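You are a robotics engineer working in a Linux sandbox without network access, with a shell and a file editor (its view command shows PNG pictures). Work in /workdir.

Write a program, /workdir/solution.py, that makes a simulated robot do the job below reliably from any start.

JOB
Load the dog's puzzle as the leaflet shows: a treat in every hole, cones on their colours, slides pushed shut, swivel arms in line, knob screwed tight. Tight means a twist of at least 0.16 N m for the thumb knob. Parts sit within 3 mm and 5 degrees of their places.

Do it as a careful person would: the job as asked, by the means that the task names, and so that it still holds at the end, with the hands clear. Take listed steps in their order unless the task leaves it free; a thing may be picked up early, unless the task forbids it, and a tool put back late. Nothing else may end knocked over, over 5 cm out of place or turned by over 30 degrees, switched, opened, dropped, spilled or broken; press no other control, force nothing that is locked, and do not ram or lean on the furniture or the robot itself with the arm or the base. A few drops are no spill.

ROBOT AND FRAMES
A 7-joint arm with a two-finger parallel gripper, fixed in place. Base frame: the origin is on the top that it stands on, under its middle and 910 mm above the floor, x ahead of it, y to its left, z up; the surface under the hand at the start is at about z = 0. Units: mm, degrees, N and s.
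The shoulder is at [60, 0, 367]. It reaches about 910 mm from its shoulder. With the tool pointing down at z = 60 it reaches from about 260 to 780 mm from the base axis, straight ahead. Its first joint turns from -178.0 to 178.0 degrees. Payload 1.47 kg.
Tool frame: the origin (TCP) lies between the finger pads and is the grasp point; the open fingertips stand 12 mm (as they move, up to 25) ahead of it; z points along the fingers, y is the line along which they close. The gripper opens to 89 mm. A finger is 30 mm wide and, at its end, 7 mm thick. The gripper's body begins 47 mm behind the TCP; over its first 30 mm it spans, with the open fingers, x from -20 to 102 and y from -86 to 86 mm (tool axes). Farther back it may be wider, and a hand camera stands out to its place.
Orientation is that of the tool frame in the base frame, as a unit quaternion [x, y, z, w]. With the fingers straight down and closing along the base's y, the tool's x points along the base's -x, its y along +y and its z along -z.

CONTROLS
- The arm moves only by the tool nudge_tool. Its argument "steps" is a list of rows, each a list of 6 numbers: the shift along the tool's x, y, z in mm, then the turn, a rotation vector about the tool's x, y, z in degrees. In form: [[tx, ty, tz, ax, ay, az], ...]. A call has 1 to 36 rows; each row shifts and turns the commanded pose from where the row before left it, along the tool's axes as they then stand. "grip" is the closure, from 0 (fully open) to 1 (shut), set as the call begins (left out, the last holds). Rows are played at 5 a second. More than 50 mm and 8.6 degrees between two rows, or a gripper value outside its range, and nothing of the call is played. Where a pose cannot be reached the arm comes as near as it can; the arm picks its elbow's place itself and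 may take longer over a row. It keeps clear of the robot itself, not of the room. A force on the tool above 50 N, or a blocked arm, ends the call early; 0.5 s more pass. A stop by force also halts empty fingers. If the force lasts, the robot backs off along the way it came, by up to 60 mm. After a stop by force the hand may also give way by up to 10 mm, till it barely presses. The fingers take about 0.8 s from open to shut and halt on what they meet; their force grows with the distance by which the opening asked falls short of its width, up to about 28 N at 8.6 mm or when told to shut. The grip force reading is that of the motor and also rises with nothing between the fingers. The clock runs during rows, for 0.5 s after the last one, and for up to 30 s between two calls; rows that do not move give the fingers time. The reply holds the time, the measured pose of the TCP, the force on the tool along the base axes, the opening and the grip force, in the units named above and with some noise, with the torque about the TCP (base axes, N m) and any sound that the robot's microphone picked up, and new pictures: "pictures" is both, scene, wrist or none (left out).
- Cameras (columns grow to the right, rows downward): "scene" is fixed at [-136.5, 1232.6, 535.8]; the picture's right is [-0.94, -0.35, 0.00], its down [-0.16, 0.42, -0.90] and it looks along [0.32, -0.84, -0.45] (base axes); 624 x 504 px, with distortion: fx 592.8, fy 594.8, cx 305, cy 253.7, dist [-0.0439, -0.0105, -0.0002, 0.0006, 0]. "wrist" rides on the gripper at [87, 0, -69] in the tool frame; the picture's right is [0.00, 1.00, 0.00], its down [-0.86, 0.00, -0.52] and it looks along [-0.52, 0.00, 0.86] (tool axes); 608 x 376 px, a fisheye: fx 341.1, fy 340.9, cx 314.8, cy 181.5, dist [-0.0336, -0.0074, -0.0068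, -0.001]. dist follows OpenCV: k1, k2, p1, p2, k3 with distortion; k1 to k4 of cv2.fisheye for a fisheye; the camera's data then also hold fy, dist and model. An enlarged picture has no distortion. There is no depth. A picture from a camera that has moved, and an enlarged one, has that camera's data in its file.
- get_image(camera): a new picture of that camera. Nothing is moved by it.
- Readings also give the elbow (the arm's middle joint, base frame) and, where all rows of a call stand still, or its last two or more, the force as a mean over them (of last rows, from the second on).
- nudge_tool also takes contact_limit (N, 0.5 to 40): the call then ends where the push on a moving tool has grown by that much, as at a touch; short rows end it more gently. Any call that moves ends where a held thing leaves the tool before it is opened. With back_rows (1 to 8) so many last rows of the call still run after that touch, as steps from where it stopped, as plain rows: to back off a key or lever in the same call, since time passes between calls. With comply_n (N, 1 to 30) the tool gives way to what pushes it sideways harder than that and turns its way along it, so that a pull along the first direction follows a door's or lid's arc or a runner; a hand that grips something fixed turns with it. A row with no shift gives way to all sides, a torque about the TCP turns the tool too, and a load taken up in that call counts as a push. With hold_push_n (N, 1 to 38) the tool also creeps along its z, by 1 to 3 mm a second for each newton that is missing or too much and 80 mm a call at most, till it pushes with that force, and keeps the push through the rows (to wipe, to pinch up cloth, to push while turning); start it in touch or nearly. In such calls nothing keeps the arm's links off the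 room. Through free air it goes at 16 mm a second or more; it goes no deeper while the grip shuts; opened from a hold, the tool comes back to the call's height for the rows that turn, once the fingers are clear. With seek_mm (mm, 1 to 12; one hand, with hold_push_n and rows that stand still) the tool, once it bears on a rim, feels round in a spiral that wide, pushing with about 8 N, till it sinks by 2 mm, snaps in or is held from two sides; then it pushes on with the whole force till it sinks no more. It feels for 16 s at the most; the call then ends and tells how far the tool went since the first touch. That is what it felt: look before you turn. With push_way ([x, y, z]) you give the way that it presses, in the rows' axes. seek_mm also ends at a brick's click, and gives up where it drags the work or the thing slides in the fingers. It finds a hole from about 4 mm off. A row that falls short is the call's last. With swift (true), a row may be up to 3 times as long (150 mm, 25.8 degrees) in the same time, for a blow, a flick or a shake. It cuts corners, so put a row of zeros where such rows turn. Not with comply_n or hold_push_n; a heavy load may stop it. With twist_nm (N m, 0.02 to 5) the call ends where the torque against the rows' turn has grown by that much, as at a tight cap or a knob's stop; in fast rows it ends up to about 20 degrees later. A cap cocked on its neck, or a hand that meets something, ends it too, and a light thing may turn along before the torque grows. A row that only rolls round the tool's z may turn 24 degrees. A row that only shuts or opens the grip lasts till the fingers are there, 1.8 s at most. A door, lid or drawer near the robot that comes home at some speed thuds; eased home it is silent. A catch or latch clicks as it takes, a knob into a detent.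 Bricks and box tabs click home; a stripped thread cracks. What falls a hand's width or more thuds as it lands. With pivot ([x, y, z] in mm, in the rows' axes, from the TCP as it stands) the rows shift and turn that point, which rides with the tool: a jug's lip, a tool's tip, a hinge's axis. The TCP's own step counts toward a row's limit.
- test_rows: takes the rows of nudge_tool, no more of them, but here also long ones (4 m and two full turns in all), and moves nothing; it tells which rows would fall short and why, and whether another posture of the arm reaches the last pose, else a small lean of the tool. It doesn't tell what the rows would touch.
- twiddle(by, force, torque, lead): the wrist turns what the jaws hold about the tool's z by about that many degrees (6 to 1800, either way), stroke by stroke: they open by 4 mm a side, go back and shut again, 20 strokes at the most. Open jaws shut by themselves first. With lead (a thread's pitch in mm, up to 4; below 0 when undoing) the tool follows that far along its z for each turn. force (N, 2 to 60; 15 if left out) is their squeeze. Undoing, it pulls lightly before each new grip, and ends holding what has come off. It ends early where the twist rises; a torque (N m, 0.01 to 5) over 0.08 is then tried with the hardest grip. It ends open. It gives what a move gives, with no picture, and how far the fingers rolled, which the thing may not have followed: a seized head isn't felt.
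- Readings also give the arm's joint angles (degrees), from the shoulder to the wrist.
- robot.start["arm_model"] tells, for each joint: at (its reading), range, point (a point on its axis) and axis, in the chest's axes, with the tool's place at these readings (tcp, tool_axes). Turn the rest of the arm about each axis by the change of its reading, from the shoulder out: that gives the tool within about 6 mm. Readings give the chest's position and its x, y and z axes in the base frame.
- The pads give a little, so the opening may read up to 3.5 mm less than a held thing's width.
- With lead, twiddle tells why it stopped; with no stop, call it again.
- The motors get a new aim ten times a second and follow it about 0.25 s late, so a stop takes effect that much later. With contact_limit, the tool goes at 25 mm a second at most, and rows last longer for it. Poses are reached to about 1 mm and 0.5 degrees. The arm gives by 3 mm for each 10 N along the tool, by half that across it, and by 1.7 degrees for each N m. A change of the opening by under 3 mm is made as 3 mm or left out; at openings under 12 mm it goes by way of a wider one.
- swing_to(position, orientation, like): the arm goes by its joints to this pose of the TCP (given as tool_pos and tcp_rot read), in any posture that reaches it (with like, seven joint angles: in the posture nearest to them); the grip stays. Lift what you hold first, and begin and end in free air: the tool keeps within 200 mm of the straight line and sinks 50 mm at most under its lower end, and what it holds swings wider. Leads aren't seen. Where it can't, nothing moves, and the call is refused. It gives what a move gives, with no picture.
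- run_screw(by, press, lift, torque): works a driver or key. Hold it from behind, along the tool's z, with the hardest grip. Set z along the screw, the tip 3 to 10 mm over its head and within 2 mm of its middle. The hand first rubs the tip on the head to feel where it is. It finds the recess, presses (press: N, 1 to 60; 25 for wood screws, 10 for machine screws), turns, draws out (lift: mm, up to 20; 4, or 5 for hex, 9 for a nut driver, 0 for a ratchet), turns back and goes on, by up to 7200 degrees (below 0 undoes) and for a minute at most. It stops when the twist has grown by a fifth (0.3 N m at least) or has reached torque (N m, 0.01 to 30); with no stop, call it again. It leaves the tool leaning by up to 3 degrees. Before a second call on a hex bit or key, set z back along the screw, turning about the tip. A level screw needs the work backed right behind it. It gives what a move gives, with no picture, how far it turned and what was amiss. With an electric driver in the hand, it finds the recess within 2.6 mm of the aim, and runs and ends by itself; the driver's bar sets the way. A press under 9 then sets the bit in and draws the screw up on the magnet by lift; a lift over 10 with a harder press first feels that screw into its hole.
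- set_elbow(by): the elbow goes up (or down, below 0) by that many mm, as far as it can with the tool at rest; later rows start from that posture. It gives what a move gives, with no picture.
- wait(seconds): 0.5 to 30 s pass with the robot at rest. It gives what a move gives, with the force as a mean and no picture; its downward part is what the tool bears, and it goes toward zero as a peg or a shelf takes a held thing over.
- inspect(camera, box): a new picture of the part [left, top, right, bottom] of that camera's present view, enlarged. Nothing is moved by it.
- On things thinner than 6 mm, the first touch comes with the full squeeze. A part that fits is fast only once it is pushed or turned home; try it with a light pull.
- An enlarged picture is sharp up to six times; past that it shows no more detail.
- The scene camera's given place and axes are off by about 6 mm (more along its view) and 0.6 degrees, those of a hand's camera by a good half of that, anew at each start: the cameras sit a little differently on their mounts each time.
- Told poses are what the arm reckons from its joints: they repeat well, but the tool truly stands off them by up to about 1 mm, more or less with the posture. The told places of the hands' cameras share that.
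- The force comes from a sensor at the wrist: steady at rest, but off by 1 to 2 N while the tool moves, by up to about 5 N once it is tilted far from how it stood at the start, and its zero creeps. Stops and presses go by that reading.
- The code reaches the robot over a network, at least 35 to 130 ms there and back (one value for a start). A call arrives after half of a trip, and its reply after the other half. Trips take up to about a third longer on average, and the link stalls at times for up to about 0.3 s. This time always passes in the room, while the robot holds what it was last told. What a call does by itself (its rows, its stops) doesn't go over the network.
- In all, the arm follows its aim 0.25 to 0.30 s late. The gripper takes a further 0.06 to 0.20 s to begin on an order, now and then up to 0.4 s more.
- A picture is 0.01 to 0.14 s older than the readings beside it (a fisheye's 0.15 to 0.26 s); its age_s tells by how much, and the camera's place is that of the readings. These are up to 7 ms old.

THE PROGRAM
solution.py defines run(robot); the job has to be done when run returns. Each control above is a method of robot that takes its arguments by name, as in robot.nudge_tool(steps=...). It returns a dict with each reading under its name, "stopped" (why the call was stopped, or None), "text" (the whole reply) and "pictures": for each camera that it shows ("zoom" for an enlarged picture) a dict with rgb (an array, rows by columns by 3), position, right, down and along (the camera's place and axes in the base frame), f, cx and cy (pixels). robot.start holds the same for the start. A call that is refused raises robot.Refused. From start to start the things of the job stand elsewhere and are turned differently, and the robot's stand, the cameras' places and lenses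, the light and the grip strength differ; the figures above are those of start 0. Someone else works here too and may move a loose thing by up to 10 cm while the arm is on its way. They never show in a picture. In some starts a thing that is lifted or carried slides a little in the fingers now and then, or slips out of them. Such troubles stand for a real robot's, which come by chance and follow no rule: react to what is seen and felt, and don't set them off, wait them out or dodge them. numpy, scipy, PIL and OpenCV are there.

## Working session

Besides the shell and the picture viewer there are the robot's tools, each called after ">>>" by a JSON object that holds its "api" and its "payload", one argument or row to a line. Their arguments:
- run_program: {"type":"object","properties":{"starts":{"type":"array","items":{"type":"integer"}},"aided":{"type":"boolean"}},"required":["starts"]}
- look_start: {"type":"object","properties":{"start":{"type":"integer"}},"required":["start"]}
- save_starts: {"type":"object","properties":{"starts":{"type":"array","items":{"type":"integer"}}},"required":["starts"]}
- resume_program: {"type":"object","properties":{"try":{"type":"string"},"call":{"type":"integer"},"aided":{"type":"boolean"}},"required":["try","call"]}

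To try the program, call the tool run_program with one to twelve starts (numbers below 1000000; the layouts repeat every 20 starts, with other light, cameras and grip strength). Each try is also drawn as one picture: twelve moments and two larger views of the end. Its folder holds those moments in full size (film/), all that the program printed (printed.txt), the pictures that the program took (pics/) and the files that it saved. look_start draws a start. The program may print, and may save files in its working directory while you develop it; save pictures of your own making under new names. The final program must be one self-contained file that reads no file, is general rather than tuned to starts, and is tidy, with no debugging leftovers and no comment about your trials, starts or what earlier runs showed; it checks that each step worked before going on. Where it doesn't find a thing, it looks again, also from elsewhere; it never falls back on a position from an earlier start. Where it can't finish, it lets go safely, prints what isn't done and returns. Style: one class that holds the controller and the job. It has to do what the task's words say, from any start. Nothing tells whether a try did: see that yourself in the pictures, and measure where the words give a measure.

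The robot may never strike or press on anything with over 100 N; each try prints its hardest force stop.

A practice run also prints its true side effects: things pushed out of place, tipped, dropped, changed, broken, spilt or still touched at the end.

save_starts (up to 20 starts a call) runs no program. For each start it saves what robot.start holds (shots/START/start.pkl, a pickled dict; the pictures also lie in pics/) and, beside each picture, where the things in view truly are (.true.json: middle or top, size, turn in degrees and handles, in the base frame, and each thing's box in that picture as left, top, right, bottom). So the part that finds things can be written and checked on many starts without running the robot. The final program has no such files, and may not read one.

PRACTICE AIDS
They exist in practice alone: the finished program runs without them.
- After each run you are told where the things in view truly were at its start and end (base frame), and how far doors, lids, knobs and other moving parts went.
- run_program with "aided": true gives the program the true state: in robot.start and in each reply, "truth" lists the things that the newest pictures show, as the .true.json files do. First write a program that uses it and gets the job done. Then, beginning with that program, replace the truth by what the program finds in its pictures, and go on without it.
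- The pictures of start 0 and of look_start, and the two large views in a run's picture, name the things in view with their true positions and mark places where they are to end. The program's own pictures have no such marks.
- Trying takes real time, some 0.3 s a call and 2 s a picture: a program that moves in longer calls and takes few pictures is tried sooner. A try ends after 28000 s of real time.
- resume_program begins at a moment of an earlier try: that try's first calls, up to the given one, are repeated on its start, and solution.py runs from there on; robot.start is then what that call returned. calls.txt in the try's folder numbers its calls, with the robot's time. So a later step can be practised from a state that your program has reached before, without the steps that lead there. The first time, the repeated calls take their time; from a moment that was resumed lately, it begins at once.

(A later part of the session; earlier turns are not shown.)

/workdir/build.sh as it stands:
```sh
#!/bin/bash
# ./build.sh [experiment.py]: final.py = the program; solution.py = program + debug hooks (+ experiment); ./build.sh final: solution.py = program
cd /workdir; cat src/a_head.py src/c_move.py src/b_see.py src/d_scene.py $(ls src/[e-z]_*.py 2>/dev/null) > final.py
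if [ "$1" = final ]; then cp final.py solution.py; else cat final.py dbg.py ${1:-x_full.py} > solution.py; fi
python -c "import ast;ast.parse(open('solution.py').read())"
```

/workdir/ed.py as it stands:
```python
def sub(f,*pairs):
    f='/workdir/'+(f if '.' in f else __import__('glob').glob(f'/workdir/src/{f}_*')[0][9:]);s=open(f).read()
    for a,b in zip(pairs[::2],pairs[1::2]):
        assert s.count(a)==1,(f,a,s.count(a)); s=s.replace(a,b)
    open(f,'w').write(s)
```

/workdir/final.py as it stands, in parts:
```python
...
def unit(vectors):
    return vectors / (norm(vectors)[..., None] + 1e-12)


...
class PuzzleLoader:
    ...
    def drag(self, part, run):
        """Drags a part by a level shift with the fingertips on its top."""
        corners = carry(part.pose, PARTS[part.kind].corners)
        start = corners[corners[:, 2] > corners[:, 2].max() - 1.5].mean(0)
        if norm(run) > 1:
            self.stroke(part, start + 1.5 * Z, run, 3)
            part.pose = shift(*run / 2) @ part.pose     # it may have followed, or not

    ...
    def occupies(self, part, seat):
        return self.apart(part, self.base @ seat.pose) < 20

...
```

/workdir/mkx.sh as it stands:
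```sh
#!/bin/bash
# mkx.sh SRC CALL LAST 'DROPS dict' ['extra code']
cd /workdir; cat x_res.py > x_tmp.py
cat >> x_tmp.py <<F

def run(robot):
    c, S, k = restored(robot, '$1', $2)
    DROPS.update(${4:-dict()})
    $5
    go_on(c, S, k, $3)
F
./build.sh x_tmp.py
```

```bash
cd /workdir; grep -v "see_base\|  \. #\|>check" runs/043_start107/log.txt | sed 's/  */ /g; s/kind=treat pose=//; s/treat under the blue cone//' | cut -c1-140 | head -50; grep "  \. #" runs/043_start107/log.txt | cut -c1-150 | head; ls runs/042_start103/p* | tail -3; ls runs/042_start106/p* | tr '\n' ' ' | sed 's/runs.042_start106.//g'
```

```text
>fill  @176.4 #0
 fit see_seat [v2] 0.90 n54 first 0.39 [ 2.6 -4.1 11.4 50.2 -104.5 -111.8]
 fit see_seat [v4] 0.82 n17 first 0.21 [-8.1 8.9 10.9 83. 37.4 22.8]
 fit see_seat [v6] 0.87 n55 first 0.28 [ 2.5 -3.4 11.2 46. -104. -110.2]
 <check -> {<[304.7 33.7 29.7] y-149.3 t89.7> merit=2.00 misfit=8.97} (2.3)
 plan {<[304.7 33.7 29.7] y-149.3 t89.7> merit=2.00 misfit=8.97}  0 -> None (0.4)
 >coax {<[304.7 33.7 29.7] y-149.3 t89.7> merit=2.00 misfit=8.97}  @188.6 #13
 best_stroke arr(1464, 4, 4) <[280.6 63.1 38.2] y0.0 t0.0> <[300.9 38.3 38.2] y0.0 t0.0> 0 -> <[-2.1 9.5 27. ] y-75.2 t10.0> (2.5)
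 lower <[278.6 72.6 65.2] y-75.2 t10.0> -> True (0.0)
 <coax -> None (2.8)
 fit see_seat [v8] 0.82 n19 first 0.32 [-2.1 3.6 11. 83.9 34.4 16.6]
 fit see_seat [v10] 0.90 n13 first 0.27 [-1.8 3.4 11.3 83.8 33.7 17.2]
 fit see_seat [v12] 0.91 n19 first 0.38 [-1.7 3.2 11. 83.9 32.8 18.3]
 <check -> {<[301.3 39.9 29.6] y-4.2 t89.5> merit=2.00 misfit=8.95} (1.4)
 plan {<[301.3 39.9 29.6] y-4.2 t89.5> merit=2.00 misfit=8.95}  0 -> None (0.5)
 >coax {<[301.3 39.9 29.6] y-4.2 t89.5> merit=2.00 misfit=8.95}  @220.8 #38
 best_stroke arr(1464, 4, 4) <[322. 8. 38.1] y0.0 t0.0> <[304.6 34.9 38.1] y0.0 t0.0> 0 -> <[-9.5 2.1 27. ] y-14.8 t10.0> (2.6)
 lower <[312.5 10.1 65.2] y-14.8 t10.0> -> True (0.0)
 <coax -> None (2.8)
 fit see_seat [v14] 0.83 n17 first 0.3 [-5.8 8. 10.9 83.8 34.5 16.7]
 fit see_seat [v16] 0.88 n18 first 0.32 [-5.6 7.7 10.9 83.6 33.4 18. ]
 fit see_seat [v18] 0.91 n49 first 0.4 [ 3. -5.1 10.9 45.8 -108.5 -116.7]
 <check -> {<[297.3 44. 29.4] y-58.0 t89.5> merit=2.00 misfit=8.95} (1.8)
 plan {<[297.3 44. 29.4] y-58.0 t89.5> merit=2.00 misfit=8.95}  0 -> None (0.5)
 >coax {<[297.3 44. 29.4] y-58.0 t89.5> merit=2.00 misfit=8.95}  @249.7 #58
 best_stroke arr(1464, 4, 4) <[285.3 62.4 37.9] y0.0 t0.0> <[302.8 35.6 37.9] y0.0 t0.0> 0 -> <[-9. 0. 26.8] y0.0 t10.0> (2.6)
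 lower <[276.3 62.4 64.7] y0.0 t10.0> -> True (0.0)
 <coax -> None (2.8)
 fit see_seat [v20] 0.79 n79 first 0.29 
 fit see_seat [v22] 0.90 n18 first 0.41 [-2. 4.3 10.7 84.5 33.2 17.6]
 fit see_seat [v24] 0.86 n19 first 0.4 [-1.8 3.8 10.9 84.1 32.8 17.5]
 <check -> {<[300.6 40.5 29.3] y-26.3 t89.8> merit=2.00 misfit=8.98} (2.1)
 plan {<[300.6 40.5 29.3] y-26.3 t89.8> merit=2.00 misfit=8.98}  0 -> None (0.4)
 >coax {<[300.6 40.5 29.3] y-26.3 t89.8> merit=2.00 misfit=8.98}  @282.0 #82
 best_stroke arr(1464, 4, 4) <[321. 8.4 37.8] y0.0 t0.0> <[303.8 35.5 37.8] y0.0 t0.0> 0 -> <[-9.5 2.1 27. ] y-14.8 t10.0> (2.6)
 lower <[311.5 10.5 64.8] y-14.8 t10.0> -> True (0.0)
 <coax -> None (2.8)
 fit see_seat [v26] 0.84 n17 first 0.26 [-6.3 9.9 11.1 84.1 33.5 16.2]
 fit see_seat [v28] 0.92 n49 first 0.34 [ 2.3 -3.8 11.2 41.4 -110. -114.7]
 fit see_seat [v30] 0.96 n55 first 0.45 [ 2.6 -3.6 11.1 44.7 -110. -116.3]
 <check -> {<[295.8 46.4 29.3] y-153.8 t90.1> merit=2.00 misfit=9.01} (2.2)
 plan {<[295.8 46.4 29.3] y-153.8 t90.1> merit=2.00 misfit=9.01}  0 -> None (0.5)
 >coax {<[295.8 46.4 29.3] y-153.8 t90.1> merit=2.00 misfit=9.01}  @314.5 #106
 best_stroke arr(1464, 4, 4) <[284.1 65.1 37.7] y0.0 t0.0> <[301.1 37.9 37.7] y0.0 t0.0> 0 -> <[-7.8 -4.5 26.8] y30.0 t10.0> (2.6)
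 lower <[276.3 60.5 64.5] y30.0 t10.0> -> True (0.0)
 <coax -> None (2.8)
 fit see_seat [v32] 0.84 n12 first 0.22 [-2.1 4.4 11.3 83.7 33.5 15.9]
 fit see_seat [v34] 0.86 n18 first 0.27 [-2.8 4.7 10.8 83.9 34.7 14.5]
 fit see_seat [v36] 0.92 n18 first 0.4 [-2.4 4.7 11.2 84.6 32.2 17.4]
 <check -> {<[300.2 40.8 29.5] y-136.6 t89.7> merit=2.00 misfit=8.97} (1.4)
    . #14 nudge_tool g=1.00 [293.0, 1.5, 174.4] F[-0.1, -0.1, -0.1] w0.0 22.4N   
    . #24 nudge_tool g=-1.00 [296.7, 50.7, 65.5] F[0.0, 0.0, 0.1] w0.0 22.5N stopped in row 11: the force on the tool changed by as much as was asked;
    . #39 nudge_tool g=1.00 [285.9, 65.5, 174.7] F[0.2, -0.2, 0.2] w0.0 22.3N   
    . #46 nudge_tool g=-1.00 [298.1, 31.6, 66.0] F[0.0, 0.0, -0.1] w0.0 22.2N stopped in row 11: the force on the tool changed by as much as was asked
    . #59 nudge_tool g=1.00 [295.4, -0.1, 174.2] F[0.2, 0.0, -0.2] w0.0 22.6N   
    . #69 nudge_tool g=-1.00 [287.5, 44.7, 65.1] F[0.2, -0.2, 0.4] w0.0 22.3N stopped in row 9: the force on the tool changed by as much as was asked;
    . #83 nudge_tool g=1.00 [251.4, 126.8, 134.5] F[-0.3, -0.1, 0.5] w0.0 22.4N   
    . #94 nudge_tool g=-1.00 [296.7, 34.4, 66.2] F[0.3, 0.0, 0.7] w0.0 22.6N stopped in row 11: the force on the tool changed by as much as was asked;
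    . #107 nudge_tool g=1.00 [240.6, 88.7, 232.2] F[0.0, -0.1, 0.1] w0.0 22.2N   
    . #115 nudge_tool g=-1.00 [287.9, 42.2, 64.7] F[0.1, -0.2, 0.3] w0.0 22.4N stopped in row 10: the force on the tool changed by as much as was aske
759_zoom.png
764_wrist.json
764_wrist.png
p0072.pkl p0117.pkl p0160.pkl p0198.pkl p0283.pkl p0335.pkl p0389.pkl p0432.pkl p0513.pkl p0580.pkl p0612.pkl p0669.pkl p0751.pkl p0805.pkl p0854.pkl p1004.pkl p1041.pkl p1089.pkl p1183.pkl p1234.pkl p1313.pkl p1355.pkl p1395.pkl p1480.pkl p1532.pkl p1626.pkl p1758.pkl p1861.pkl p1989.pkl p2107.pkl p2210.pkl p2309.pkl p2403.pkl p2519.pkl p2642.pkl printed.txt  pics: 000_scene.json 000_scene.png 000_wrist.json 000_wrist.png 007_wrist.json 007_wrist.png 011_wrist.json 011_wrist.png 014_wrist.json 014_wrist.png 018_wrist.json 018_wrist.png 021_wrist.json 021_wrist.png 025_wrist.json 025_wrist.png 029_wrist.json 029_wrist.png 033_wrist.json 033_wrist.png 037_wrist.json 037_wrist.png 041_wrist.json 041_wrist.png 044_wrist.json 044_wrist.png 048_wrist.json 048_wrist.png 056_wrist.json 056_wrist.png 060_wrist.json 060_wrist.png 064_wrist.json 064_wrist.png 067_wrist.json 067_wrist.png 071_wrist.json 071_wrist.png 075_wrist.json 075_wrist.png 078_wrist.json 078_wrist.png 083_wrist.json 083_wrist.png 084_zoom.json 084_zoom.png 088_wrist.json 088_wrist.png 089_zoom.json 089_zoom.png 098_zoom.json 098_zoom.png 1003_wrist.json 1003_wrist.png 1004_zoom.json 1004_zoom.png 1011_wrist.json 1011_wrist.png 1012_zoom.json 1012_zoom.png 1019_wrist.json 1019_wrist.png 1020_zoom.json 1020_zoom.png 1026_wrist.json 1026_wrist.png 1029_wrist.json 1029_wrist.png 1032_wrist.json 1032_wrist.png 1035_wrist.json 1035_wrist.png 1038_wrist.json 1038_wrist.png 1041_wrist.json 1041_wrist.png 1045_wrist.json 1045_wrist.png 1048_wrist.json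 1048_wrist.png 1051_wrist.json 1051_wrist.png 1054_wrist.json 1054_wrist.png 1057_wrist.json 1057_wrist.png 1058_zoom.json 1058_zoom.png 1061_wrist.json 1061_wrist.png 1062_zoom.json 1062_zoom.png 1069_wrist.json 1069_wrist.png 1070_zoom.json 1070_zoom.png 1086_zoom.json 1086_zoom.png 1087_zoom.json 1087_zoom.png 1091_zoom.json 1091_zoom.png 1092_zoom.json 1092_zoom.png 1095_zoom.json 1095_zoom.png 1096_zoom.json 1096_zoom.png 1102_wrist.json 1102_wrist.png 1103_zoom.json 1103_zoom.png 1107_wrist.json 1107_wrist.png 1108_zoom.json 1108_zoom.png 1114_zoom.json 1114_zoom.png 111_zoom.json 111_zoom.png 1135_zoom.json 1135_zoom.png 1136_zoom.json 1136_zoom.png 1139_zoom.json 1139_zoom.png 1140_zoom.json 1140_zoom.png 1144_zoom.json 1144_zoom.png 1145_zoom.json 1145_zoom.png 114_zoom.json 114_zoom.png 1150_wrist.json 1150_wrist.png 1151_zoom.json 1151_zoom.png 1156_wrist.json 1156_wrist.png 1157_zoom.json 1157_zoom.png 115_zoom.json 115_zoom.png 1165_zoom.json 1165_zoom.png 1182_zoom.json 1182_zoom.png 1185_zoom.json 1185_zoom.png 1186_zoom.json 1186_zoom.png 1191_zoom.json 1191_zoom.png 1192_zoom.json 1192_zoom.png 1197_zoom.json 1197_zoom.png 1198_zoom.json 1198_zoom.png 1208_zoom.json 1208_zoom.png 1209_zoom.json 1209_zoom.png 1210_zoom.json 1210_zoom.png 1218_zoom.json 1218_zoom.png 1227_zoom.json 1227_zoom.png 1228_zoom.json 1228_zoom.png 1231_zoom.json 1231_zoom.png 1232_zoom.json 1232_zoom.png 1235_zoom.json 1235_zoom.png 1236_zoom.json 1236_zoom.png 1239_wrist.json 1239_wrist.png 1240_zoom.json 1240_zoom.png 1243_wrist.json 1243_wrist.png 1244_zoom.json 1244_zoom.png 1249_wrist.json 1249_wrist.png 1250_zoom.json 1250_zoom.png 1253_wrist.json 1253_wrist.png 1254_zoom.json 1254_zoom.png 1259_zoom.json 1259_zoom.png 1270_zoom.json 1270_zoom.png 1273_zoom.json 1273_zoom.png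 1274_zoom.json 1274_zoom.png 127_zoom.json 127_zoom.png 1284_zoom.json 1284_zoom.png 1285_zoom.json 1285_zoom.png 128_zoom.json 128_zoom.png 1295_zoom.json 1295_zoom.png 1296_zoom.json 1296_zoom.png 1300_wrist.json 1300_wrist.png 1301_zoom.json 1301_zoom.png 1304_wrist.json 1304_wrist.png 1305_zoom.json 1305_zoom.png 1310_zoom.json 1310_zoom.png 1323_zoom.json 1323_zoom.png 1326_zoom.json 1326_zoom.png 1327_zoom.json 1327_zoom.png 1331_zoom.json 1331_zoom.png 1332_zoom.json 1332_zoom.png 1335_zoom.json 1335_zoom.png 1336_zoom.json 1336_zoom.png 133_wrist.json 133_wrist.png 1343_wrist.json 1343_wrist.png 1346_wrist.json 1346_wrist.png 1349_wrist.json 1349_wrist.png 134_zoom.json 134_zoom.png 1352_wrist.json 1352_wrist.png 1355_wrist.json 1355_wrist.png 1358_wrist.json 1358_wrist.png 1361_wrist.json 1361_wrist.png 1365_wrist.json 1365_wrist.png 1368_wrist.json 1368_wrist.png 1371_wrist.json 1371_wrist.png 1374_wrist.json 1374_wrist.png 1377_wrist.json 1377_wrist.png 1380_wrist.json 1380_wrist.png 1381_zoom.json 1381_zoom.png 1384_wrist.json 1384_wrist.png 1385_zoom.json 1385_zoom.png 1392_zoom.json 1392_zoom.png 1403_zoom.json 1403_zoom.png 1407_zoom.json 1407_zoom.png 1408_zoom.json 1408_zoom.png 140_wrist.json 140_wrist.png 1418_zoom.json 1418_zoom.png 1419_zoom.json 1419_zoom.png 141_zoom.json 141_zoom.png 1423_wrist.json 1423_wrist.png 1424_zoom.json 1424_zoom.png 1427_wrist.json 1427_wrist.png 1428_zoom.json 1428_zoom.png 1433_zoom.json 1433_zoom.png 1444_zoom.json 1444_zoom.png 1447_zoom.json 1447_zoom.png 1448_zoom.json 1448_zoom.png 1458_zoom.json 1458_zoom.png 1459_zoom.json 1459_zoom.png 1463_wrist.json 1463_wrist.png 1464_zoom.json 1464_zoom.png 1467_wrist.json 1467_wrist.png 1468_zoom.json 1468_zoom.png 1474_zoom.json 1474_zoom.png 1489_zoom.json 1489_zoom.png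 148_zoom.json 148_zoom.png 1490_zoom.json 1490_zoom.png 1491_zoom.json 1491_zoom.png 1494_zoom.json 1494_zoom.png 1495_zoom.json 1495_zoom.png 1498_zoom.json 1498_zoom.png 1499_zoom.json 1499_zoom.png 1505_wrist.json 1505_wrist.png 1508_wrist.json 1508_wrist.png 1511_wrist.json 1511_wrist.png 1514_wrist.json 1514_wrist.png 1517_wrist.json 1517_wrist.png 1520_wrist.json 1520_wrist.png 1523_wrist.json 1523_wrist.png 1527_wrist.json 1527_wrist.png 1531_wrist.json 1531_wrist.png 1534_wrist.json 1534_wrist.png 1537_wrist.json 1537_wrist.png 1541_wrist.json 1541_wrist.png 1542_zoom.json 1542_zoom.png 1545_wrist.json 1545_wrist.png 1546_zoom.json 1546_zoom.png 1549_wrist.json 1549_wrist.png 1550_zoom.json 1550_zoom.png 1553_wrist.json 1553_wrist.png 1554_zoom.json 1554_zoom.png 1559_zoom.json 1559_zoom.png 1571_zoom.json 1571_zoom.png 1572_zoom.json 1572_zoom.png 1584_zoom.json 1584_zoom.png 1585_zoom.json 1585_zoom.png 1586_zoom.json 1586_zoom.png 1587_zoom.json 1587_zoom.png 1591_zoom.json 1591_zoom.png 1592_zoom.json 1592_zoom.png 1596_zoom.json 1596_zoom.png 1597_zoom.json 1597_zoom.png 1602_wrist.json 1602_wrist.png 1603_zoom.json 1603_zoom.png 1606_wrist.json 1606_wrist.png 1607_zoom.json 1607_zoom.png 1613_zoom.json 1613_zoom.png 1624_zoom.json 1624_zoom.png 1627_zoom.json 1627_zoom.png 1628_zoom.json 1628_zoom.png 1638_zoom.json 1638_zoom.png 1639_zoom.json 1639_zoom.png 163_zoom.json 163_zoom.png 1643_zoom.json 1643_zoom.png 1644_zoom.json 1644_zoom.png 1647_zoom.json 1647_zoom.png 1648_zoom.json 1648_zoom.png 1654_wrist.json 1654_wrist.png 1657_wrist.json 1657_wrist.png 1660_wrist.json 1660_wrist.png 1663_wrist.json 1663_wrist.png 1666_wrist.json 1666_wrist.png 1669_wrist.json 1669_wrist.png 166_zoom.json 166_zoom.png 1672_wrist.json 1672_wrist.png 1677_wrist.json 1677_wrist.png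 167_zoom.json 167_zoom.png 1680_wrist.json 1680_wrist.png 1683_wrist.json 1683_wrist.png 1686_wrist.json 1686_wrist.png 1689_wrist.json 1689_wrist.png 1693_zoom.json 1693_zoom.png 1694_zoom.json 1694_zoom.png 1697_wrist.json 1697_wrist.png 1698_zoom.json 1698_zoom.png 1701_wrist.json 1701_wrist.png 1702_zoom.json 1702_zoom.png 1709_zoom.json 1709_zoom.png 1727_zoom.json 1727_zoom.png 1728_zoom.json 1728_zoom.png 1738_zoom.json 1738_zoom.png 1739_zoom.json 1739_zoom.png 1749_zoom.json 1749_zoom.png 1750_zoom.json 1750_zoom.png 1760_zoom.json 1760_zoom.png 1761_zoom.json 1761_zoom.png 1770_zoom.json 1770_zoom.png 1771_zoom.json 1771_zoom.png 1775_zoom.json 1775_zoom.png 1776_zoom.json 1776_zoom.png 1779_zoom.json 1779_zoom.png 1780_zoom.json 1780_zoom.png 1788_wrist.json 1788_wrist.png 178_zoom.json 178_zoom.png 1791_wrist.json 1791_wrist.png 1794_wrist.json 1794_wrist.png 1797_wrist.json 1797_wrist.png 179_zoom.json 179_zoom.png 1800_wrist.json 1800_wrist.png 1803_wrist.json 1803_wrist.png 1806_wrist.json 1806_wrist.png 1810_wrist.json 1810_wrist.png 1813_wrist.json 1813_wrist.png 1816_wrist.json 1816_wrist.png 1819_wrist.json 1819_wrist.png 1822_wrist.json 1822_wrist.png 1826_zoom.json 1826_zoom.png 1827_zoom.json 1827_zoom.png 1830_wrist.json 1830_wrist.png 1831_zoom.json 1831_zoom.png 1834_wrist.json 1834_wrist.png 1835_zoom.json 1835_zoom.png 1842_zoom.json 1842_zoom.png 1852_zoom.json 1852_zoom.png 1853_zoom.json 1853_zoom.png 185_wrist.json 185_wrist.png 1862_zoom.json 1862_zoom.png 1865_zoom.json 1865_zoom.png 1866_zoom.json 1866_zoom.png 186_zoom.json 186_zoom.png 1876_zoom.json 1876_zoom.png 1877_zoom.json 1877_zoom.png 1881_zoom.json 1881_zoom.png 1882_zoom.json 1882_zoom.png 1885_zoom.json 1885_zoom.png 1886_zoom.json 1886_zoom.png 1893_wrist.json 1893_wrist.png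 1896_wrist.json 1896_wrist.png 189_wrist.json 189_wrist.png 1900_wrist.json 1900_wrist.png 1903_wrist.json 1903_wrist.png 1906_wrist.json 1906_wrist.png 1909_wrist.json 1909_wrist.png 190_zoom.json 190_zoom.png 1912_wrist.json 1912_wrist.png 1916_wrist.json 1916_wrist.png 1920_wrist.json 1920_wrist.png 1923_wrist.json 1923_wrist.png 1926_wrist.json 1926_wrist.png 1930_zoom.json 1930_zoom.png 1931_zoom.json 1931_zoom.png 1934_wrist.json 1934_wrist.png 1935_zoom.json 1935_zoom.png 1938_wrist.json 1938_wrist.png 1939_zoom.json 1939_zoom.png 1946_zoom.json 1946_zoom.png 1960_zoom.json 1960_zoom.png 1961_zoom.json 1961_zoom.png 1971_zoom.json 1971_zoom.png 1972_zoom.json 1972_zoom.png 197_zoom.json 197_zoom.png 1982_zoom.json 1982_zoom.png 1983_zoom.json 1983_zoom.png 1993_zoom.json 1993_zoom.png 1994_zoom.json 1994_zoom.png 2004_zoom.json 2004_zoom.png 2005_zoom.json 2005_zoom.png 2009_zoom.json 2009_zoom.png 2010_zoom.json 2010_zoom.png 2014_zoom.json 2014_zoom.png 2015_zoom.json 2015_zoom.png 2023_wrist.json 2023_wrist.png 2026_wrist.json 2026_wrist.png 2029_wrist.json 2029_wrist.png 2032_wrist.json 2032_wrist.png 2035_wrist.json 2035_wrist.png 2038_wrist.json 2038_wrist.png 2041_wrist.json 2041_wrist.png 2045_wrist.json 2045_wrist.png 2049_wrist.json 2049_wrist.png 2052_wrist.json 2052_wrist.png 2055_wrist.json 2055_wrist.png 2059_zoom.json 2059_zoom.png 2060_zoom.json 2060_zoom.png 2063_wrist.json 2063_wrist.png 2064_zoom.json 2064_zoom.png 2067_wrist.json 2067_wrist.png 2068_zoom.json 2068_zoom.png 2075_zoom.json 2075_zoom.png 2089_zoom.json 2089_zoom.png 2090_zoom.json 2090_zoom.png 209_zoom.json 209_zoom.png 2100_zoom.json 2100_zoom.png 2101_zoom.json 2101_zoom.png 2111_zoom.json 2111_zoom.png 2112_zoom.json 2112_zoom.png 2122_zoom.json 2122_zoom.png 2123_zoom.json 2123_zoom.png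 2127_zoom.json 2127_zoom.png 2128_zoom.json 2128_zoom.png 212_zoom.json 212_zoom.png 2131_zoom.json 2131_zoom.png 2132_zoom.json 2132_zoom.png 2139_wrist.json 2139_wrist.png 213_zoom.json 213_zoom.png 2142_wrist.json 2142_wrist.png 2145_wrist.json 2145_wrist.png 2149_wrist.json 2149_wrist.png 2152_wrist.json 2152_wrist.png 2155_wrist.json 2155_wrist.png 2158_wrist.json 2158_wrist.png 2162_wrist.json 2162_wrist.png 2165_wrist.json 2165_wrist.png 2168_wrist.json 2168_wrist.png 2171_wrist.json 2171_wrist.png 2174_wrist.json 2174_wrist.png 2178_zoom.json 2178_zoom.png 2179_zoom.json 2179_zoom.png 2182_wrist.json 2182_wrist.png 2183_zoom.json 2183_zoom.png 2186_wrist.json 2186_wrist.png 2187_zoom.json 2187_zoom.png 2194_zoom.json 2194_zoom.png 2204_zoom.json 2204_zoom.png 2205_zoom.json 2205_zoom.png 2215_zoom.json 2215_zoom.png 2216_zoom.json 2216_zoom.png 2226_zoom.json 2226_zoom.png 2227_zoom.json 2227_zoom.png 222_zoom.json 222_zoom.png 2231_zoom.json 2231_zoom.png 2232_zoom.json 2232_zoom.png 2235_zoom.json 2235_zoom.png 2236_zoom.json 2236_zoom.png 223_zoom.json 223_zoom.png 2243_wrist.json 2243_wrist.png 2246_wrist.json 2246_wrist.png 2249_wrist.json 2249_wrist.png 2252_wrist.json 2252_wrist.png 2255_wrist.json 2255_wrist.png 2258_wrist.json 2258_wrist.png 2261_wrist.json 2261_wrist.png 2265_wrist.json 2265_wrist.png 2268_wrist.json 2268_wrist.png 226_wrist.json 226_wrist.png 2271_wrist.json 2271_wrist.png 2274_wrist.json 2274_wrist.png 2278_wrist.json 2278_wrist.png 227_zoom.json 227_zoom.png 2282_zoom.json 2282_zoom.png 2283_zoom.json 2283_zoom.png 2286_wrist.json 2286_wrist.png 2287_zoom.json 2287_zoom.png 2290_wrist.json 2290_wrist.png 2291_zoom.json 2291_zoom.png 2298_zoom.json 2298_zoom.png 2308_zoom.json 2308_zoom.png 2309_zoom.json 2309_zoom.png 230_wrist.json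 230_wrist.png 2319_zoom.json 2319_zoom.png 231_zoom.json 231_zoom.png 2320_zoom.json 2320_zoom.png 2327_zoom.json 2327_zoom.png 2328_zoom.json 2328_zoom.png 2332_zoom.json 2332_zoom.png 2333_zoom.json 2333_zoom.png 2337_zoom.json 2337_zoom.png 2338_zoom.json 2338_zoom.png 2345_wrist.json 2345_wrist.png 2348_wrist.json 2348_wrist.png 2351_wrist.json 2351_wrist.png 2354_wrist.json 2354_wrist.png 2357_wrist.json 2357_wrist.png 2360_wrist.json 2360_wrist.png 2363_wrist.json 2363_wrist.png 2367_wrist.json 2367_wrist.png 2371_wrist.json 2371_wrist.png 2374_wrist.json 2374_wrist.png 2377_wrist.json 2377_wrist.png 2381_zoom.json 2381_zoom.png 2382_zoom.json 2382_zoom.png 2385_wrist.json 2385_wrist.png 2386_zoom.json 2386_zoom.png 2389_wrist.json 2389_wrist.png 2390_zoom.json 2390_zoom.png 2397_zoom.json 2397_zoom.png 2407_zoom.json 2407_zoom.png 240_zoom.json 240_zoom.png 2410_zoom.json 2410_zoom.png 2411_zoom.json 2411_zoom.png 2418_zoom.json 2418_zoom.png 2423_zoom.json 2423_zoom.png 2424_zoom.json 2424_zoom.png 2428_zoom.json 2428_zoom.png 2429_zoom.json 2429_zoom.png 2432_zoom.json 2432_zoom.png 2433_zoom.json 2433_zoom.png 2440_wrist.json 2440_wrist.png 2443_wrist.json 2443_wrist.png 2446_wrist.json 2446_wrist.png 2449_wrist.json 2449_wrist.png 2452_wrist.json 2452_wrist.png 2455_wrist.json 2455_wrist.png 2458_wrist.json 2458_wrist.png 2462_wrist.json 2462_wrist.png 2466_wrist.json 2466_wrist.png 2469_wrist.json 2469_wrist.png 2472_wrist.json 2472_wrist.png 2476_zoom.json 2476_zoom.png 2477_zoom.json 2477_zoom.png 2480_wrist.json 2480_wrist.png 2481_zoom.json 2481_zoom.png 2484_wrist.json 2484_wrist.png 2485_zoom.json 2485_zoom.png 2492_zoom.json 2492_zoom.png 2506_zoom.json 2506_zoom.png 2507_zoom.json 2507_zoom.png 2517_zoom.json 2517_zoom.png 2518_zoom.json 2518_zoom.png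 2528_zoom.json 2528_zoom.png 2529_zoom.json 2529_zoom.png 2539_zoom.json 2539_zoom.png 2540_zoom.json 2540_zoom.png 2544_zoom.json 2544_zoom.png 2545_zoom.json 2545_zoom.png 2548_zoom.json 2548_zoom.png 2549_zoom.json 2549_zoom.png 2557_wrist.json 2557_wrist.png 2560_wrist.json 2560_wrist.png 2563_wrist.json 2563_wrist.png 2566_wrist.json 2566_wrist.png 2569_wrist.json 2569_wrist.png 2572_wrist.json 2572_wrist.png 2575_wrist.json 2575_wrist.png 2579_wrist.json 2579_wrist.png 2583_wrist.json 2583_wrist.png 2586_wrist.json 2586_wrist.png 2589_wrist.json 2589_wrist.png 2593_zoom.json 2593_zoom.png 2594_zoom.json 2594_zoom.png 2597_wrist.json 2597_wrist.png 2598_zoom.json 2598_zoom.png 259_zoom.json 259_zoom.png 2601_wrist.json 2601_wrist.png 2602_zoom.json 2602_zoom.png 2609_zoom.json 2609_zoom.png 2623_zoom.json 2623_zoom.png 2624_zoom.json 2624_zoom.png 262_zoom.json 262_zoom.png 2633_zoom.json 2633_zoom.png 2634_zoom.json 2634_zoom.png 263_zoom.json 263_zoom.png 2641_zoom.json 2641_zoom.png 2642_zoom.json 2642_zoom.png 2652_zoom.json 2652_zoom.png 2653_zoom.json 2653_zoom.png 2663_zoom.json 2663_zoom.png 2664_zoom.json 2664_zoom.png 2668_zoom.json 2668_zoom.png 2669_zoom.json 2669_zoom.png 266_zoom.json 266_zoom.png 2672_zoom.json 2672_zoom.png 2673_zoom.json 2673_zoom.png 267_zoom.json 267_zoom.png 2680_wrist.json 2680_wrist.png 2683_wrist.json 2683_wrist.png 2686_wrist.json 2686_wrist.png 2689_wrist.json 2689_wrist.png 2692_wrist.json 2692_wrist.png 2695_wrist.json 2695_wrist.png 2698_wrist.json 2698_wrist.png 2702_wrist.json 2702_wrist.png 2707_wrist.json 2707_wrist.png 270_zoom.json 270_zoom.png 2710_wrist.json 2710_wrist.png 2713_wrist.json 2713_wrist.png 2717_zoom.json 2717_zoom.png 2718_zoom.json 2718_zoom.png 271_zoom.json 271_zoom.png 2721_wrist.json 2721_wrist.png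 2722_zoom.json 2722_zoom.png 2725_wrist.json 2725_wrist.png 2726_zoom.json 2726_zoom.png 2733_zoom.json 2733_zoom.png 2747_zoom.json 2747_zoom.png 2748_zoom.json 2748_zoom.png 2758_zoom.json 2758_zoom.png 2759_zoom.json 2759_zoom.png 2769_zoom.json 2769_zoom.png 2770_zoom.json 2770_zoom.png 2780_zoom.json 2780_zoom.png 2781_zoom.json 2781_zoom.png 2787_wrist.json 2787_wrist.png 278_wrist.json 278_wrist.png 281_wrist.json 281_wrist.png 284_wrist.json 284_wrist.png 287_wrist.json 287_wrist.png 290_wrist.json 290_wrist.png 294_wrist.json 294_wrist.png 297_wrist.json 297_wrist.png 301_wrist.json 301_wrist.png 305_wrist.json 305_wrist.png 309_wrist.json 309_wrist.png 312_wrist.json 312_wrist.png 316_wrist.json 316_wrist.png 317_zoom.json 317_zoom.png 322_wrist.json 322_wrist.png 323_zoom.json 323_zoom.png 330_zoom.json 330_zoom.png 341_zoom.json 341_zoom.png 344_zoom.json 344_zoom.png 345_zoom.json 345_zoom.png 356_zoom.json 356_zoom.png 357_zoom.json 357_zoom.png 360_zoom.json 360_zoom.png 361_zoom.json 361_zoom.png 364_zoom.json 364_zoom.png 365_zoom.json 365_zoom.png 368_zoom.json 368_zoom.png 369_zoom.json 369_zoom.png 373_wrist.json 373_wrist.png 374_zoom.json 374_zoom.png 377_wrist.json 377_wrist.png 378_zoom.json 378_zoom.png 385_zoom.json 385_zoom.png 397_zoom.json 397_zoom.png 400_zoom.json 400_zoom.png 401_zoom.json 401_zoom.png 408_zoom.json 408_zoom.png 409_zoom.json 409_zoom.png 413_zoom.json 413_zoom.png 414_zoom.json 414_zoom.png 417_zoom.json 417_zoom.png 418_zoom.json 418_zoom.png 424_zoom.json 424_zoom.png 425_zoom.json 425_zoom.png 429_wrist.json 429_wrist.png 430_zoom.json 430_zoom.png 433_wrist.json 433_wrist.png 434_zoom.json 434_zoom.png 442_zoom.json 442_zoom.png 453_zoom.json 453_zoom.png 457_zoom.json 457_zoom.png 458_zoom.json 458_zoom.png 468_zoom.json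 468_zoom.png 469_zoom.json 469_zoom.png 475_wrist.json 475_wrist.png 476_zoom.json 476_zoom.png 479_wrist.json 479_wrist.png 480_zoom.json 480_zoom.png 486_zoom.json 486_zoom.png 502_zoom.json 502_zoom.png 505_zoom.json 505_zoom.png 506_zoom.json 506_zoom.png 509_zoom.json 509_zoom.png 510_zoom.json 510_zoom.png 513_zoom.json 513_zoom.png 514_zoom.json 514_zoom.png 519_wrist.json 519_wrist.png 523_wrist.json 523_wrist.png 526_wrist.json 526_wrist.png 529_wrist.json 529_wrist.png 532_wrist.json 532_wrist.png 535_wrist.json 535_wrist.png 538_wrist.json 538_wrist.png 542_wrist.json 542_wrist.png 545_wrist.json 545_wrist.png 548_wrist.json 548_wrist.png 551_wrist.json 551_wrist.png 554_wrist.json 554_wrist.png 559_wrist.json 559_wrist.png 560_zoom.json 560_zoom.png 563_wrist.json 563_wrist.png 564_zoom.json 564_zoom.png 571_zoom.json 571_zoom.png 586_zoom.json 586_zoom.png 589_zoom.json 589_zoom.png 590_zoom.json 590_zoom.png 608_zoom.json 608_zoom.png 609_zoom.json 609_zoom.png 610_zoom.json 610_zoom.png 611_zoom.json 611_zoom.png 614_zoom.json 614_zoom.png 615_zoom.json 615_zoom.png 618_zoom.json 618_zoom.png 619_zoom.json 619_zoom.png 622_zoom.json 622_zoom.png 623_zoom.json 623_zoom.png 626_wrist.json 626_wrist.png 627_zoom.json 627_zoom.png 632_wrist.json 632_wrist.png 633_zoom.json 633_zoom.png 643_zoom.json 643_zoom.png 647_zoom.json 647_zoom.png 648_zoom.json 648_zoom.png 651_zoom.json 651_zoom.png 652_zoom.json 652_zoom.png 655_zoom.json 655_zoom.png 656_zoom.json 656_zoom.png 660_wrist.json 660_wrist.png 661_zoom.json 661_zoom.png 665_wrist.json 665_wrist.png 666_zoom.json 666_zoom.png 675_zoom.json 675_zoom.png 689_zoom.json 689_zoom.png 692_zoom.json 692_zoom.png 693_zoom.json 693_zoom.png 712_zoom.json 712_zoom.png 713_zoom.json 713_zoom.png 714_zoom.json 714_zoom.png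 715_zoom.json 715_zoom.png 720_wrist.json 720_wrist.png 721_zoom.json 721_zoom.png 725_wrist.json 725_wrist.png 726_zoom.json 726_zoom.png 735_zoom.json 735_zoom.png 751_zoom.json 751_zoom.png 754_zoom.json 754_zoom.png 755_zoom.json 755_zoom.png 758_zoom.json 758_zoom.png 759_zoom.json 759_zoom.png 762_zoom.json 762_zoom.png 763_zoom.json 763_zoom.png 769_wrist.json 769_wrist.png 772_wrist.json 772_wrist.png 775_wrist.json 775_wrist.png 779_wrist.json 779_wrist.png 782_wrist.json 782_wrist.png 785_wrist.json 785_wrist.png 788_wrist.json 788_wrist.png 792_wrist.json 792_wrist.png 796_wrist.json 796_wrist.png 799_wrist.json 799_wrist.png 802_wrist.json 802_wrist.png 805_wrist.json 805_wrist.png 806_zoom.json 806_zoom.png 809_wrist.json 809_wrist.png 810_zoom.json 810_zoom.png 817_zoom.json 817_zoom.png 826_zoom.json 826_zoom.png 834_zoom.json 834_zoom.png 845_zoom.json 845_zoom.png 846_zoom.json 846_zoom.png 849_zoom.json 849_zoom.png 850_zoom.json 850_zoom.png 854_zoom.json 854_zoom.png 855_zoom.json 855_zoom.png 861_wrist.json 861_wrist.png 862_zoom.json 862_zoom.png 865_wrist.json 865_wrist.png 866_zoom.json 866_zoom.png 873_zoom.json 873_zoom.png 886_zoom.json 886_zoom.png 890_zoom.json 890_zoom.png 891_zoom.json 891_zoom.png 901_zoom.json 901_zoom.png 902_zoom.json 902_zoom.png 909_wrist.json 909_wrist.png 910_zoom.json 910_zoom.png 915_wrist.json 915_wrist.png 916_zoom.json 916_zoom.png 927_zoom.json 927_zoom.png 940_zoom.json 940_zoom.png 945_zoom.json 945_zoom.png 946_zoom.json 946_zoom.png 949_zoom.json 949_zoom.png 950_zoom.json 950_zoom.png 953_zoom.json 953_zoom.png 954_zoom.json 954_zoom.png 960_wrist.json 960_wrist.png 963_wrist.json 963_wrist.png 966_wrist.json 966_wrist.png 969_wrist.json 969_wrist.png 972_wrist.json 972_wrist.png 975_wrist.json 975_wrist.png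 978_wrist.json 978_wrist.png 983_wrist.json 983_wrist.png 987_wrist.json 987_wrist.png 990_wrist.json 990_wrist.png 993_wrist.json 993_wrist.png 998_wrist.json 998_wrist.png 999_zoom.json 999_zoom.png 
```

```bash
cd /workdir
python - <<'E'
from ed import sub
sub('f','''        else:
            sense = -axis[2] if abs(axis[2]) > 0.3 else axis @ inward
            way = np.sign(sense) * unit(axis * [1, 1, 0])
''','''        elif abs(axis[2]) < 0.3:
            self.drag(part, 20 * np.sign(axis @ inward) * unit(axis * [1, 1, 0]))
        else:
            way = -np.sign(axis[2]) * unit(axis * [1, 1, 0])
''')
E
./mkx.sh 042_start107 70 0 'dict()' 'c.loose=[p for p in c.loose if c.apart(p,shift(241,642,0))>20]'
```

```text
(no output)
```

>>> {"api": "resume_program", "payload": {
  "try": "042_start107",
  "call": 96
}}

```text
start 107: the program ran to its end; ended at 409 s after 167 calls; force stops 0; side effects: none; picture: runs/044_start107/film.png
truly, at the start (base frame, mm): dog puzzle base middle [278.0, 145.0, 52.0], turned -80.0 degrees; dog treat middle [566.0, 607.0, 8.0], turned 46.0 degrees; dog treat middle [461.0, 445.0, 8.0], turned 178.0 degrees; dog treat middle [195.0, 619.0, 18.0], turned -83.0 degrees; dog treat middle [44.0, 324.0, 8.0], turned -57.0 degrees; dog treat middle [225.0, 519.0, 18.0], turned -19.0 degrees; dog treat middle [510.0, 523.0, 8.0], turned -29.0 degrees; dog treat middle [209.0, 361.0, 8.0], turned -168.0 degrees; dog treat middle [172.0, 559.0, 18.0], turned 137.0 degrees; dog treat middle [241.0, 642.0, 18.0], turned 110.0 degrees; dog treat middle [9.0, 533.0, 8.0], turned -77.0 degrees; red cone middle [285.0, 359.0, 25.0], turned -153.0 degrees; yellow cone middle [134.0, 743.0, 25.0], turned 67.0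 degrees; green cone middle [442.0, 385.0, 25.0], turned -39.0 degrees; blue cone middle [358.0, 405.0, 25.0], turned 148.0 degrees; slide cover middle [246.0, -228.0, 24.0], turned -91.0 degrees
truly, at the end (base frame, mm): dog puzzle base middle [278.0, 145.0, 52.0], turned -80.0 degrees; dog treat middle [566.0, 607.0, 8.0], turned 46.0 degrees; dog treat middle [461.0, 445.0, 8.0], turned 178.0 degrees; dog treat middle [195.0, 619.0, 18.0], turned -83.0 degrees; dog treat middle [44.0, 324.0, 8.0], turned -57.0 degrees; dog treat middle [225.0, 519.0, 18.0], turned -19.0 degrees; dog treat middle [510.0, 523.0, 8.0], turned -29.0 degrees; dog treat middle [209.0, 361.0, 8.0], turned -168.0 degrees; dog treat middle [172.0, 559.0, 18.0], turned 137.0 degrees; dog treat middle [303.0, 42.0, 30.0], turned -164.0 degrees; dog treat middle [9.0, 533.0, 8.0], turned -77.0 degrees; red cone middle [285.0, 359.0, 25.0], turned -153.0 degrees; yellow cone middle [134.0, 743.0, 25.0], turned 67.0 degrees; green cone middle [442.0, 385.0, 25.0], turned -39.0 degrees; blue cone middle [358.0, 405.0, 25.0], turned 148.0 degrees; slide cover middle [246.0, -228.0, 24.0], turned -91.0 degrees
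treat under the blue cone 9.02 405;
```

```bash
cd /workdir && ls && wc -l src/* && cat build.sh mkx.sh
```

```text
build.sh
c1.py
c2.py
cmp.py
dbg.py
e1.py
e10.py
e11.py
e12.py
e13.py
e14.py
e15.py
e16.py
e17.py
e18.py
e2.py
e3.py
e4.py
e5.py
e6.py
e7.py
e8.py
e9.py
ed.py
final.py
g1.py
g2.py
he6.pkl
he6b.pkl
he6c.pkl
kin.py
lib.py
m1.py
m2.py
m3.py
meas.py
mk.sh
mkx.sh
mont.py
off.py
pics
refine.py
routes.pkl
runs
seatcol.pkl
shots
show.py
solution.py
src
src_013
src_018
src_019
src_028
src_037
src_040
src_041
start0
sum.py
t1.py
t10.py
t11.py
t12.py
t13.py
t14.py
t15.py
t16.py
t17.py
t18.py
t19.py
t2.py
t20.py
t21.py
t22.py
t23.py
t24.py
t25.py
t26.py
t27.py
t28.py
t29.py
t3.py
t30.py
t31.py
t32.py
t33.py
t34.py
t35.py
t36.py
t37.py
t38.py
t39.py
t4.py
t40.py
t41.py
t42.py
t43.py
t44.py
t45.py
t46.py
t47.py
t48.py
t5.py
t50.py
t51.py
t52.py
t53.py
t54.py
t55.py
t56.py
t57.py
t58.py
t59.py
t6.py
t7.py
t8.py
t9.py
truth.pkl
vis.py
x_full.py
x_res.py
x_seek.py
x_stress.py
x_study.py
x_survey.py
x_t.py
x_tmp.py
   263 src/a_head.py
   337 src/b_see.py
   352 src/c_move.py
   288 src/d_scene.py
   228 src/e_plan.py
   529 src/f_job.py
  1997 total
#!/bin/bash
# ./build.sh [experiment.py]: final.py = the program; solution.py = program + debug hooks (+ experiment); ./build.sh final: solution.py = program
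cd /workdir; cat src/a_head.py src/c_move.py src/b_see.py src/d_scene.py $(ls src/[e-z]_*.py 2>/dev/null) > final.py
if [ "$1" = final ]; then cp final.py solution.py; else cat final.py dbg.py ${1:-x_full.py} > solution.py; fi
python -c "import ast;ast.parse(open('solution.py').read())"
#!/bin/bash
# mkx.sh SRC CALL LAST 'DROPS dict' ['extra code']
cd /workdir; cat x_res.py > x_tmp.py
cat >> x_tmp.py <<F

def run(robot):
    c, S, k = restored(robot, '$1', $2)
    DROPS.update(${4:-dict()})
    $5
    go_on(c, S, k, $3)
F
./build.sh x_tmp.py
```

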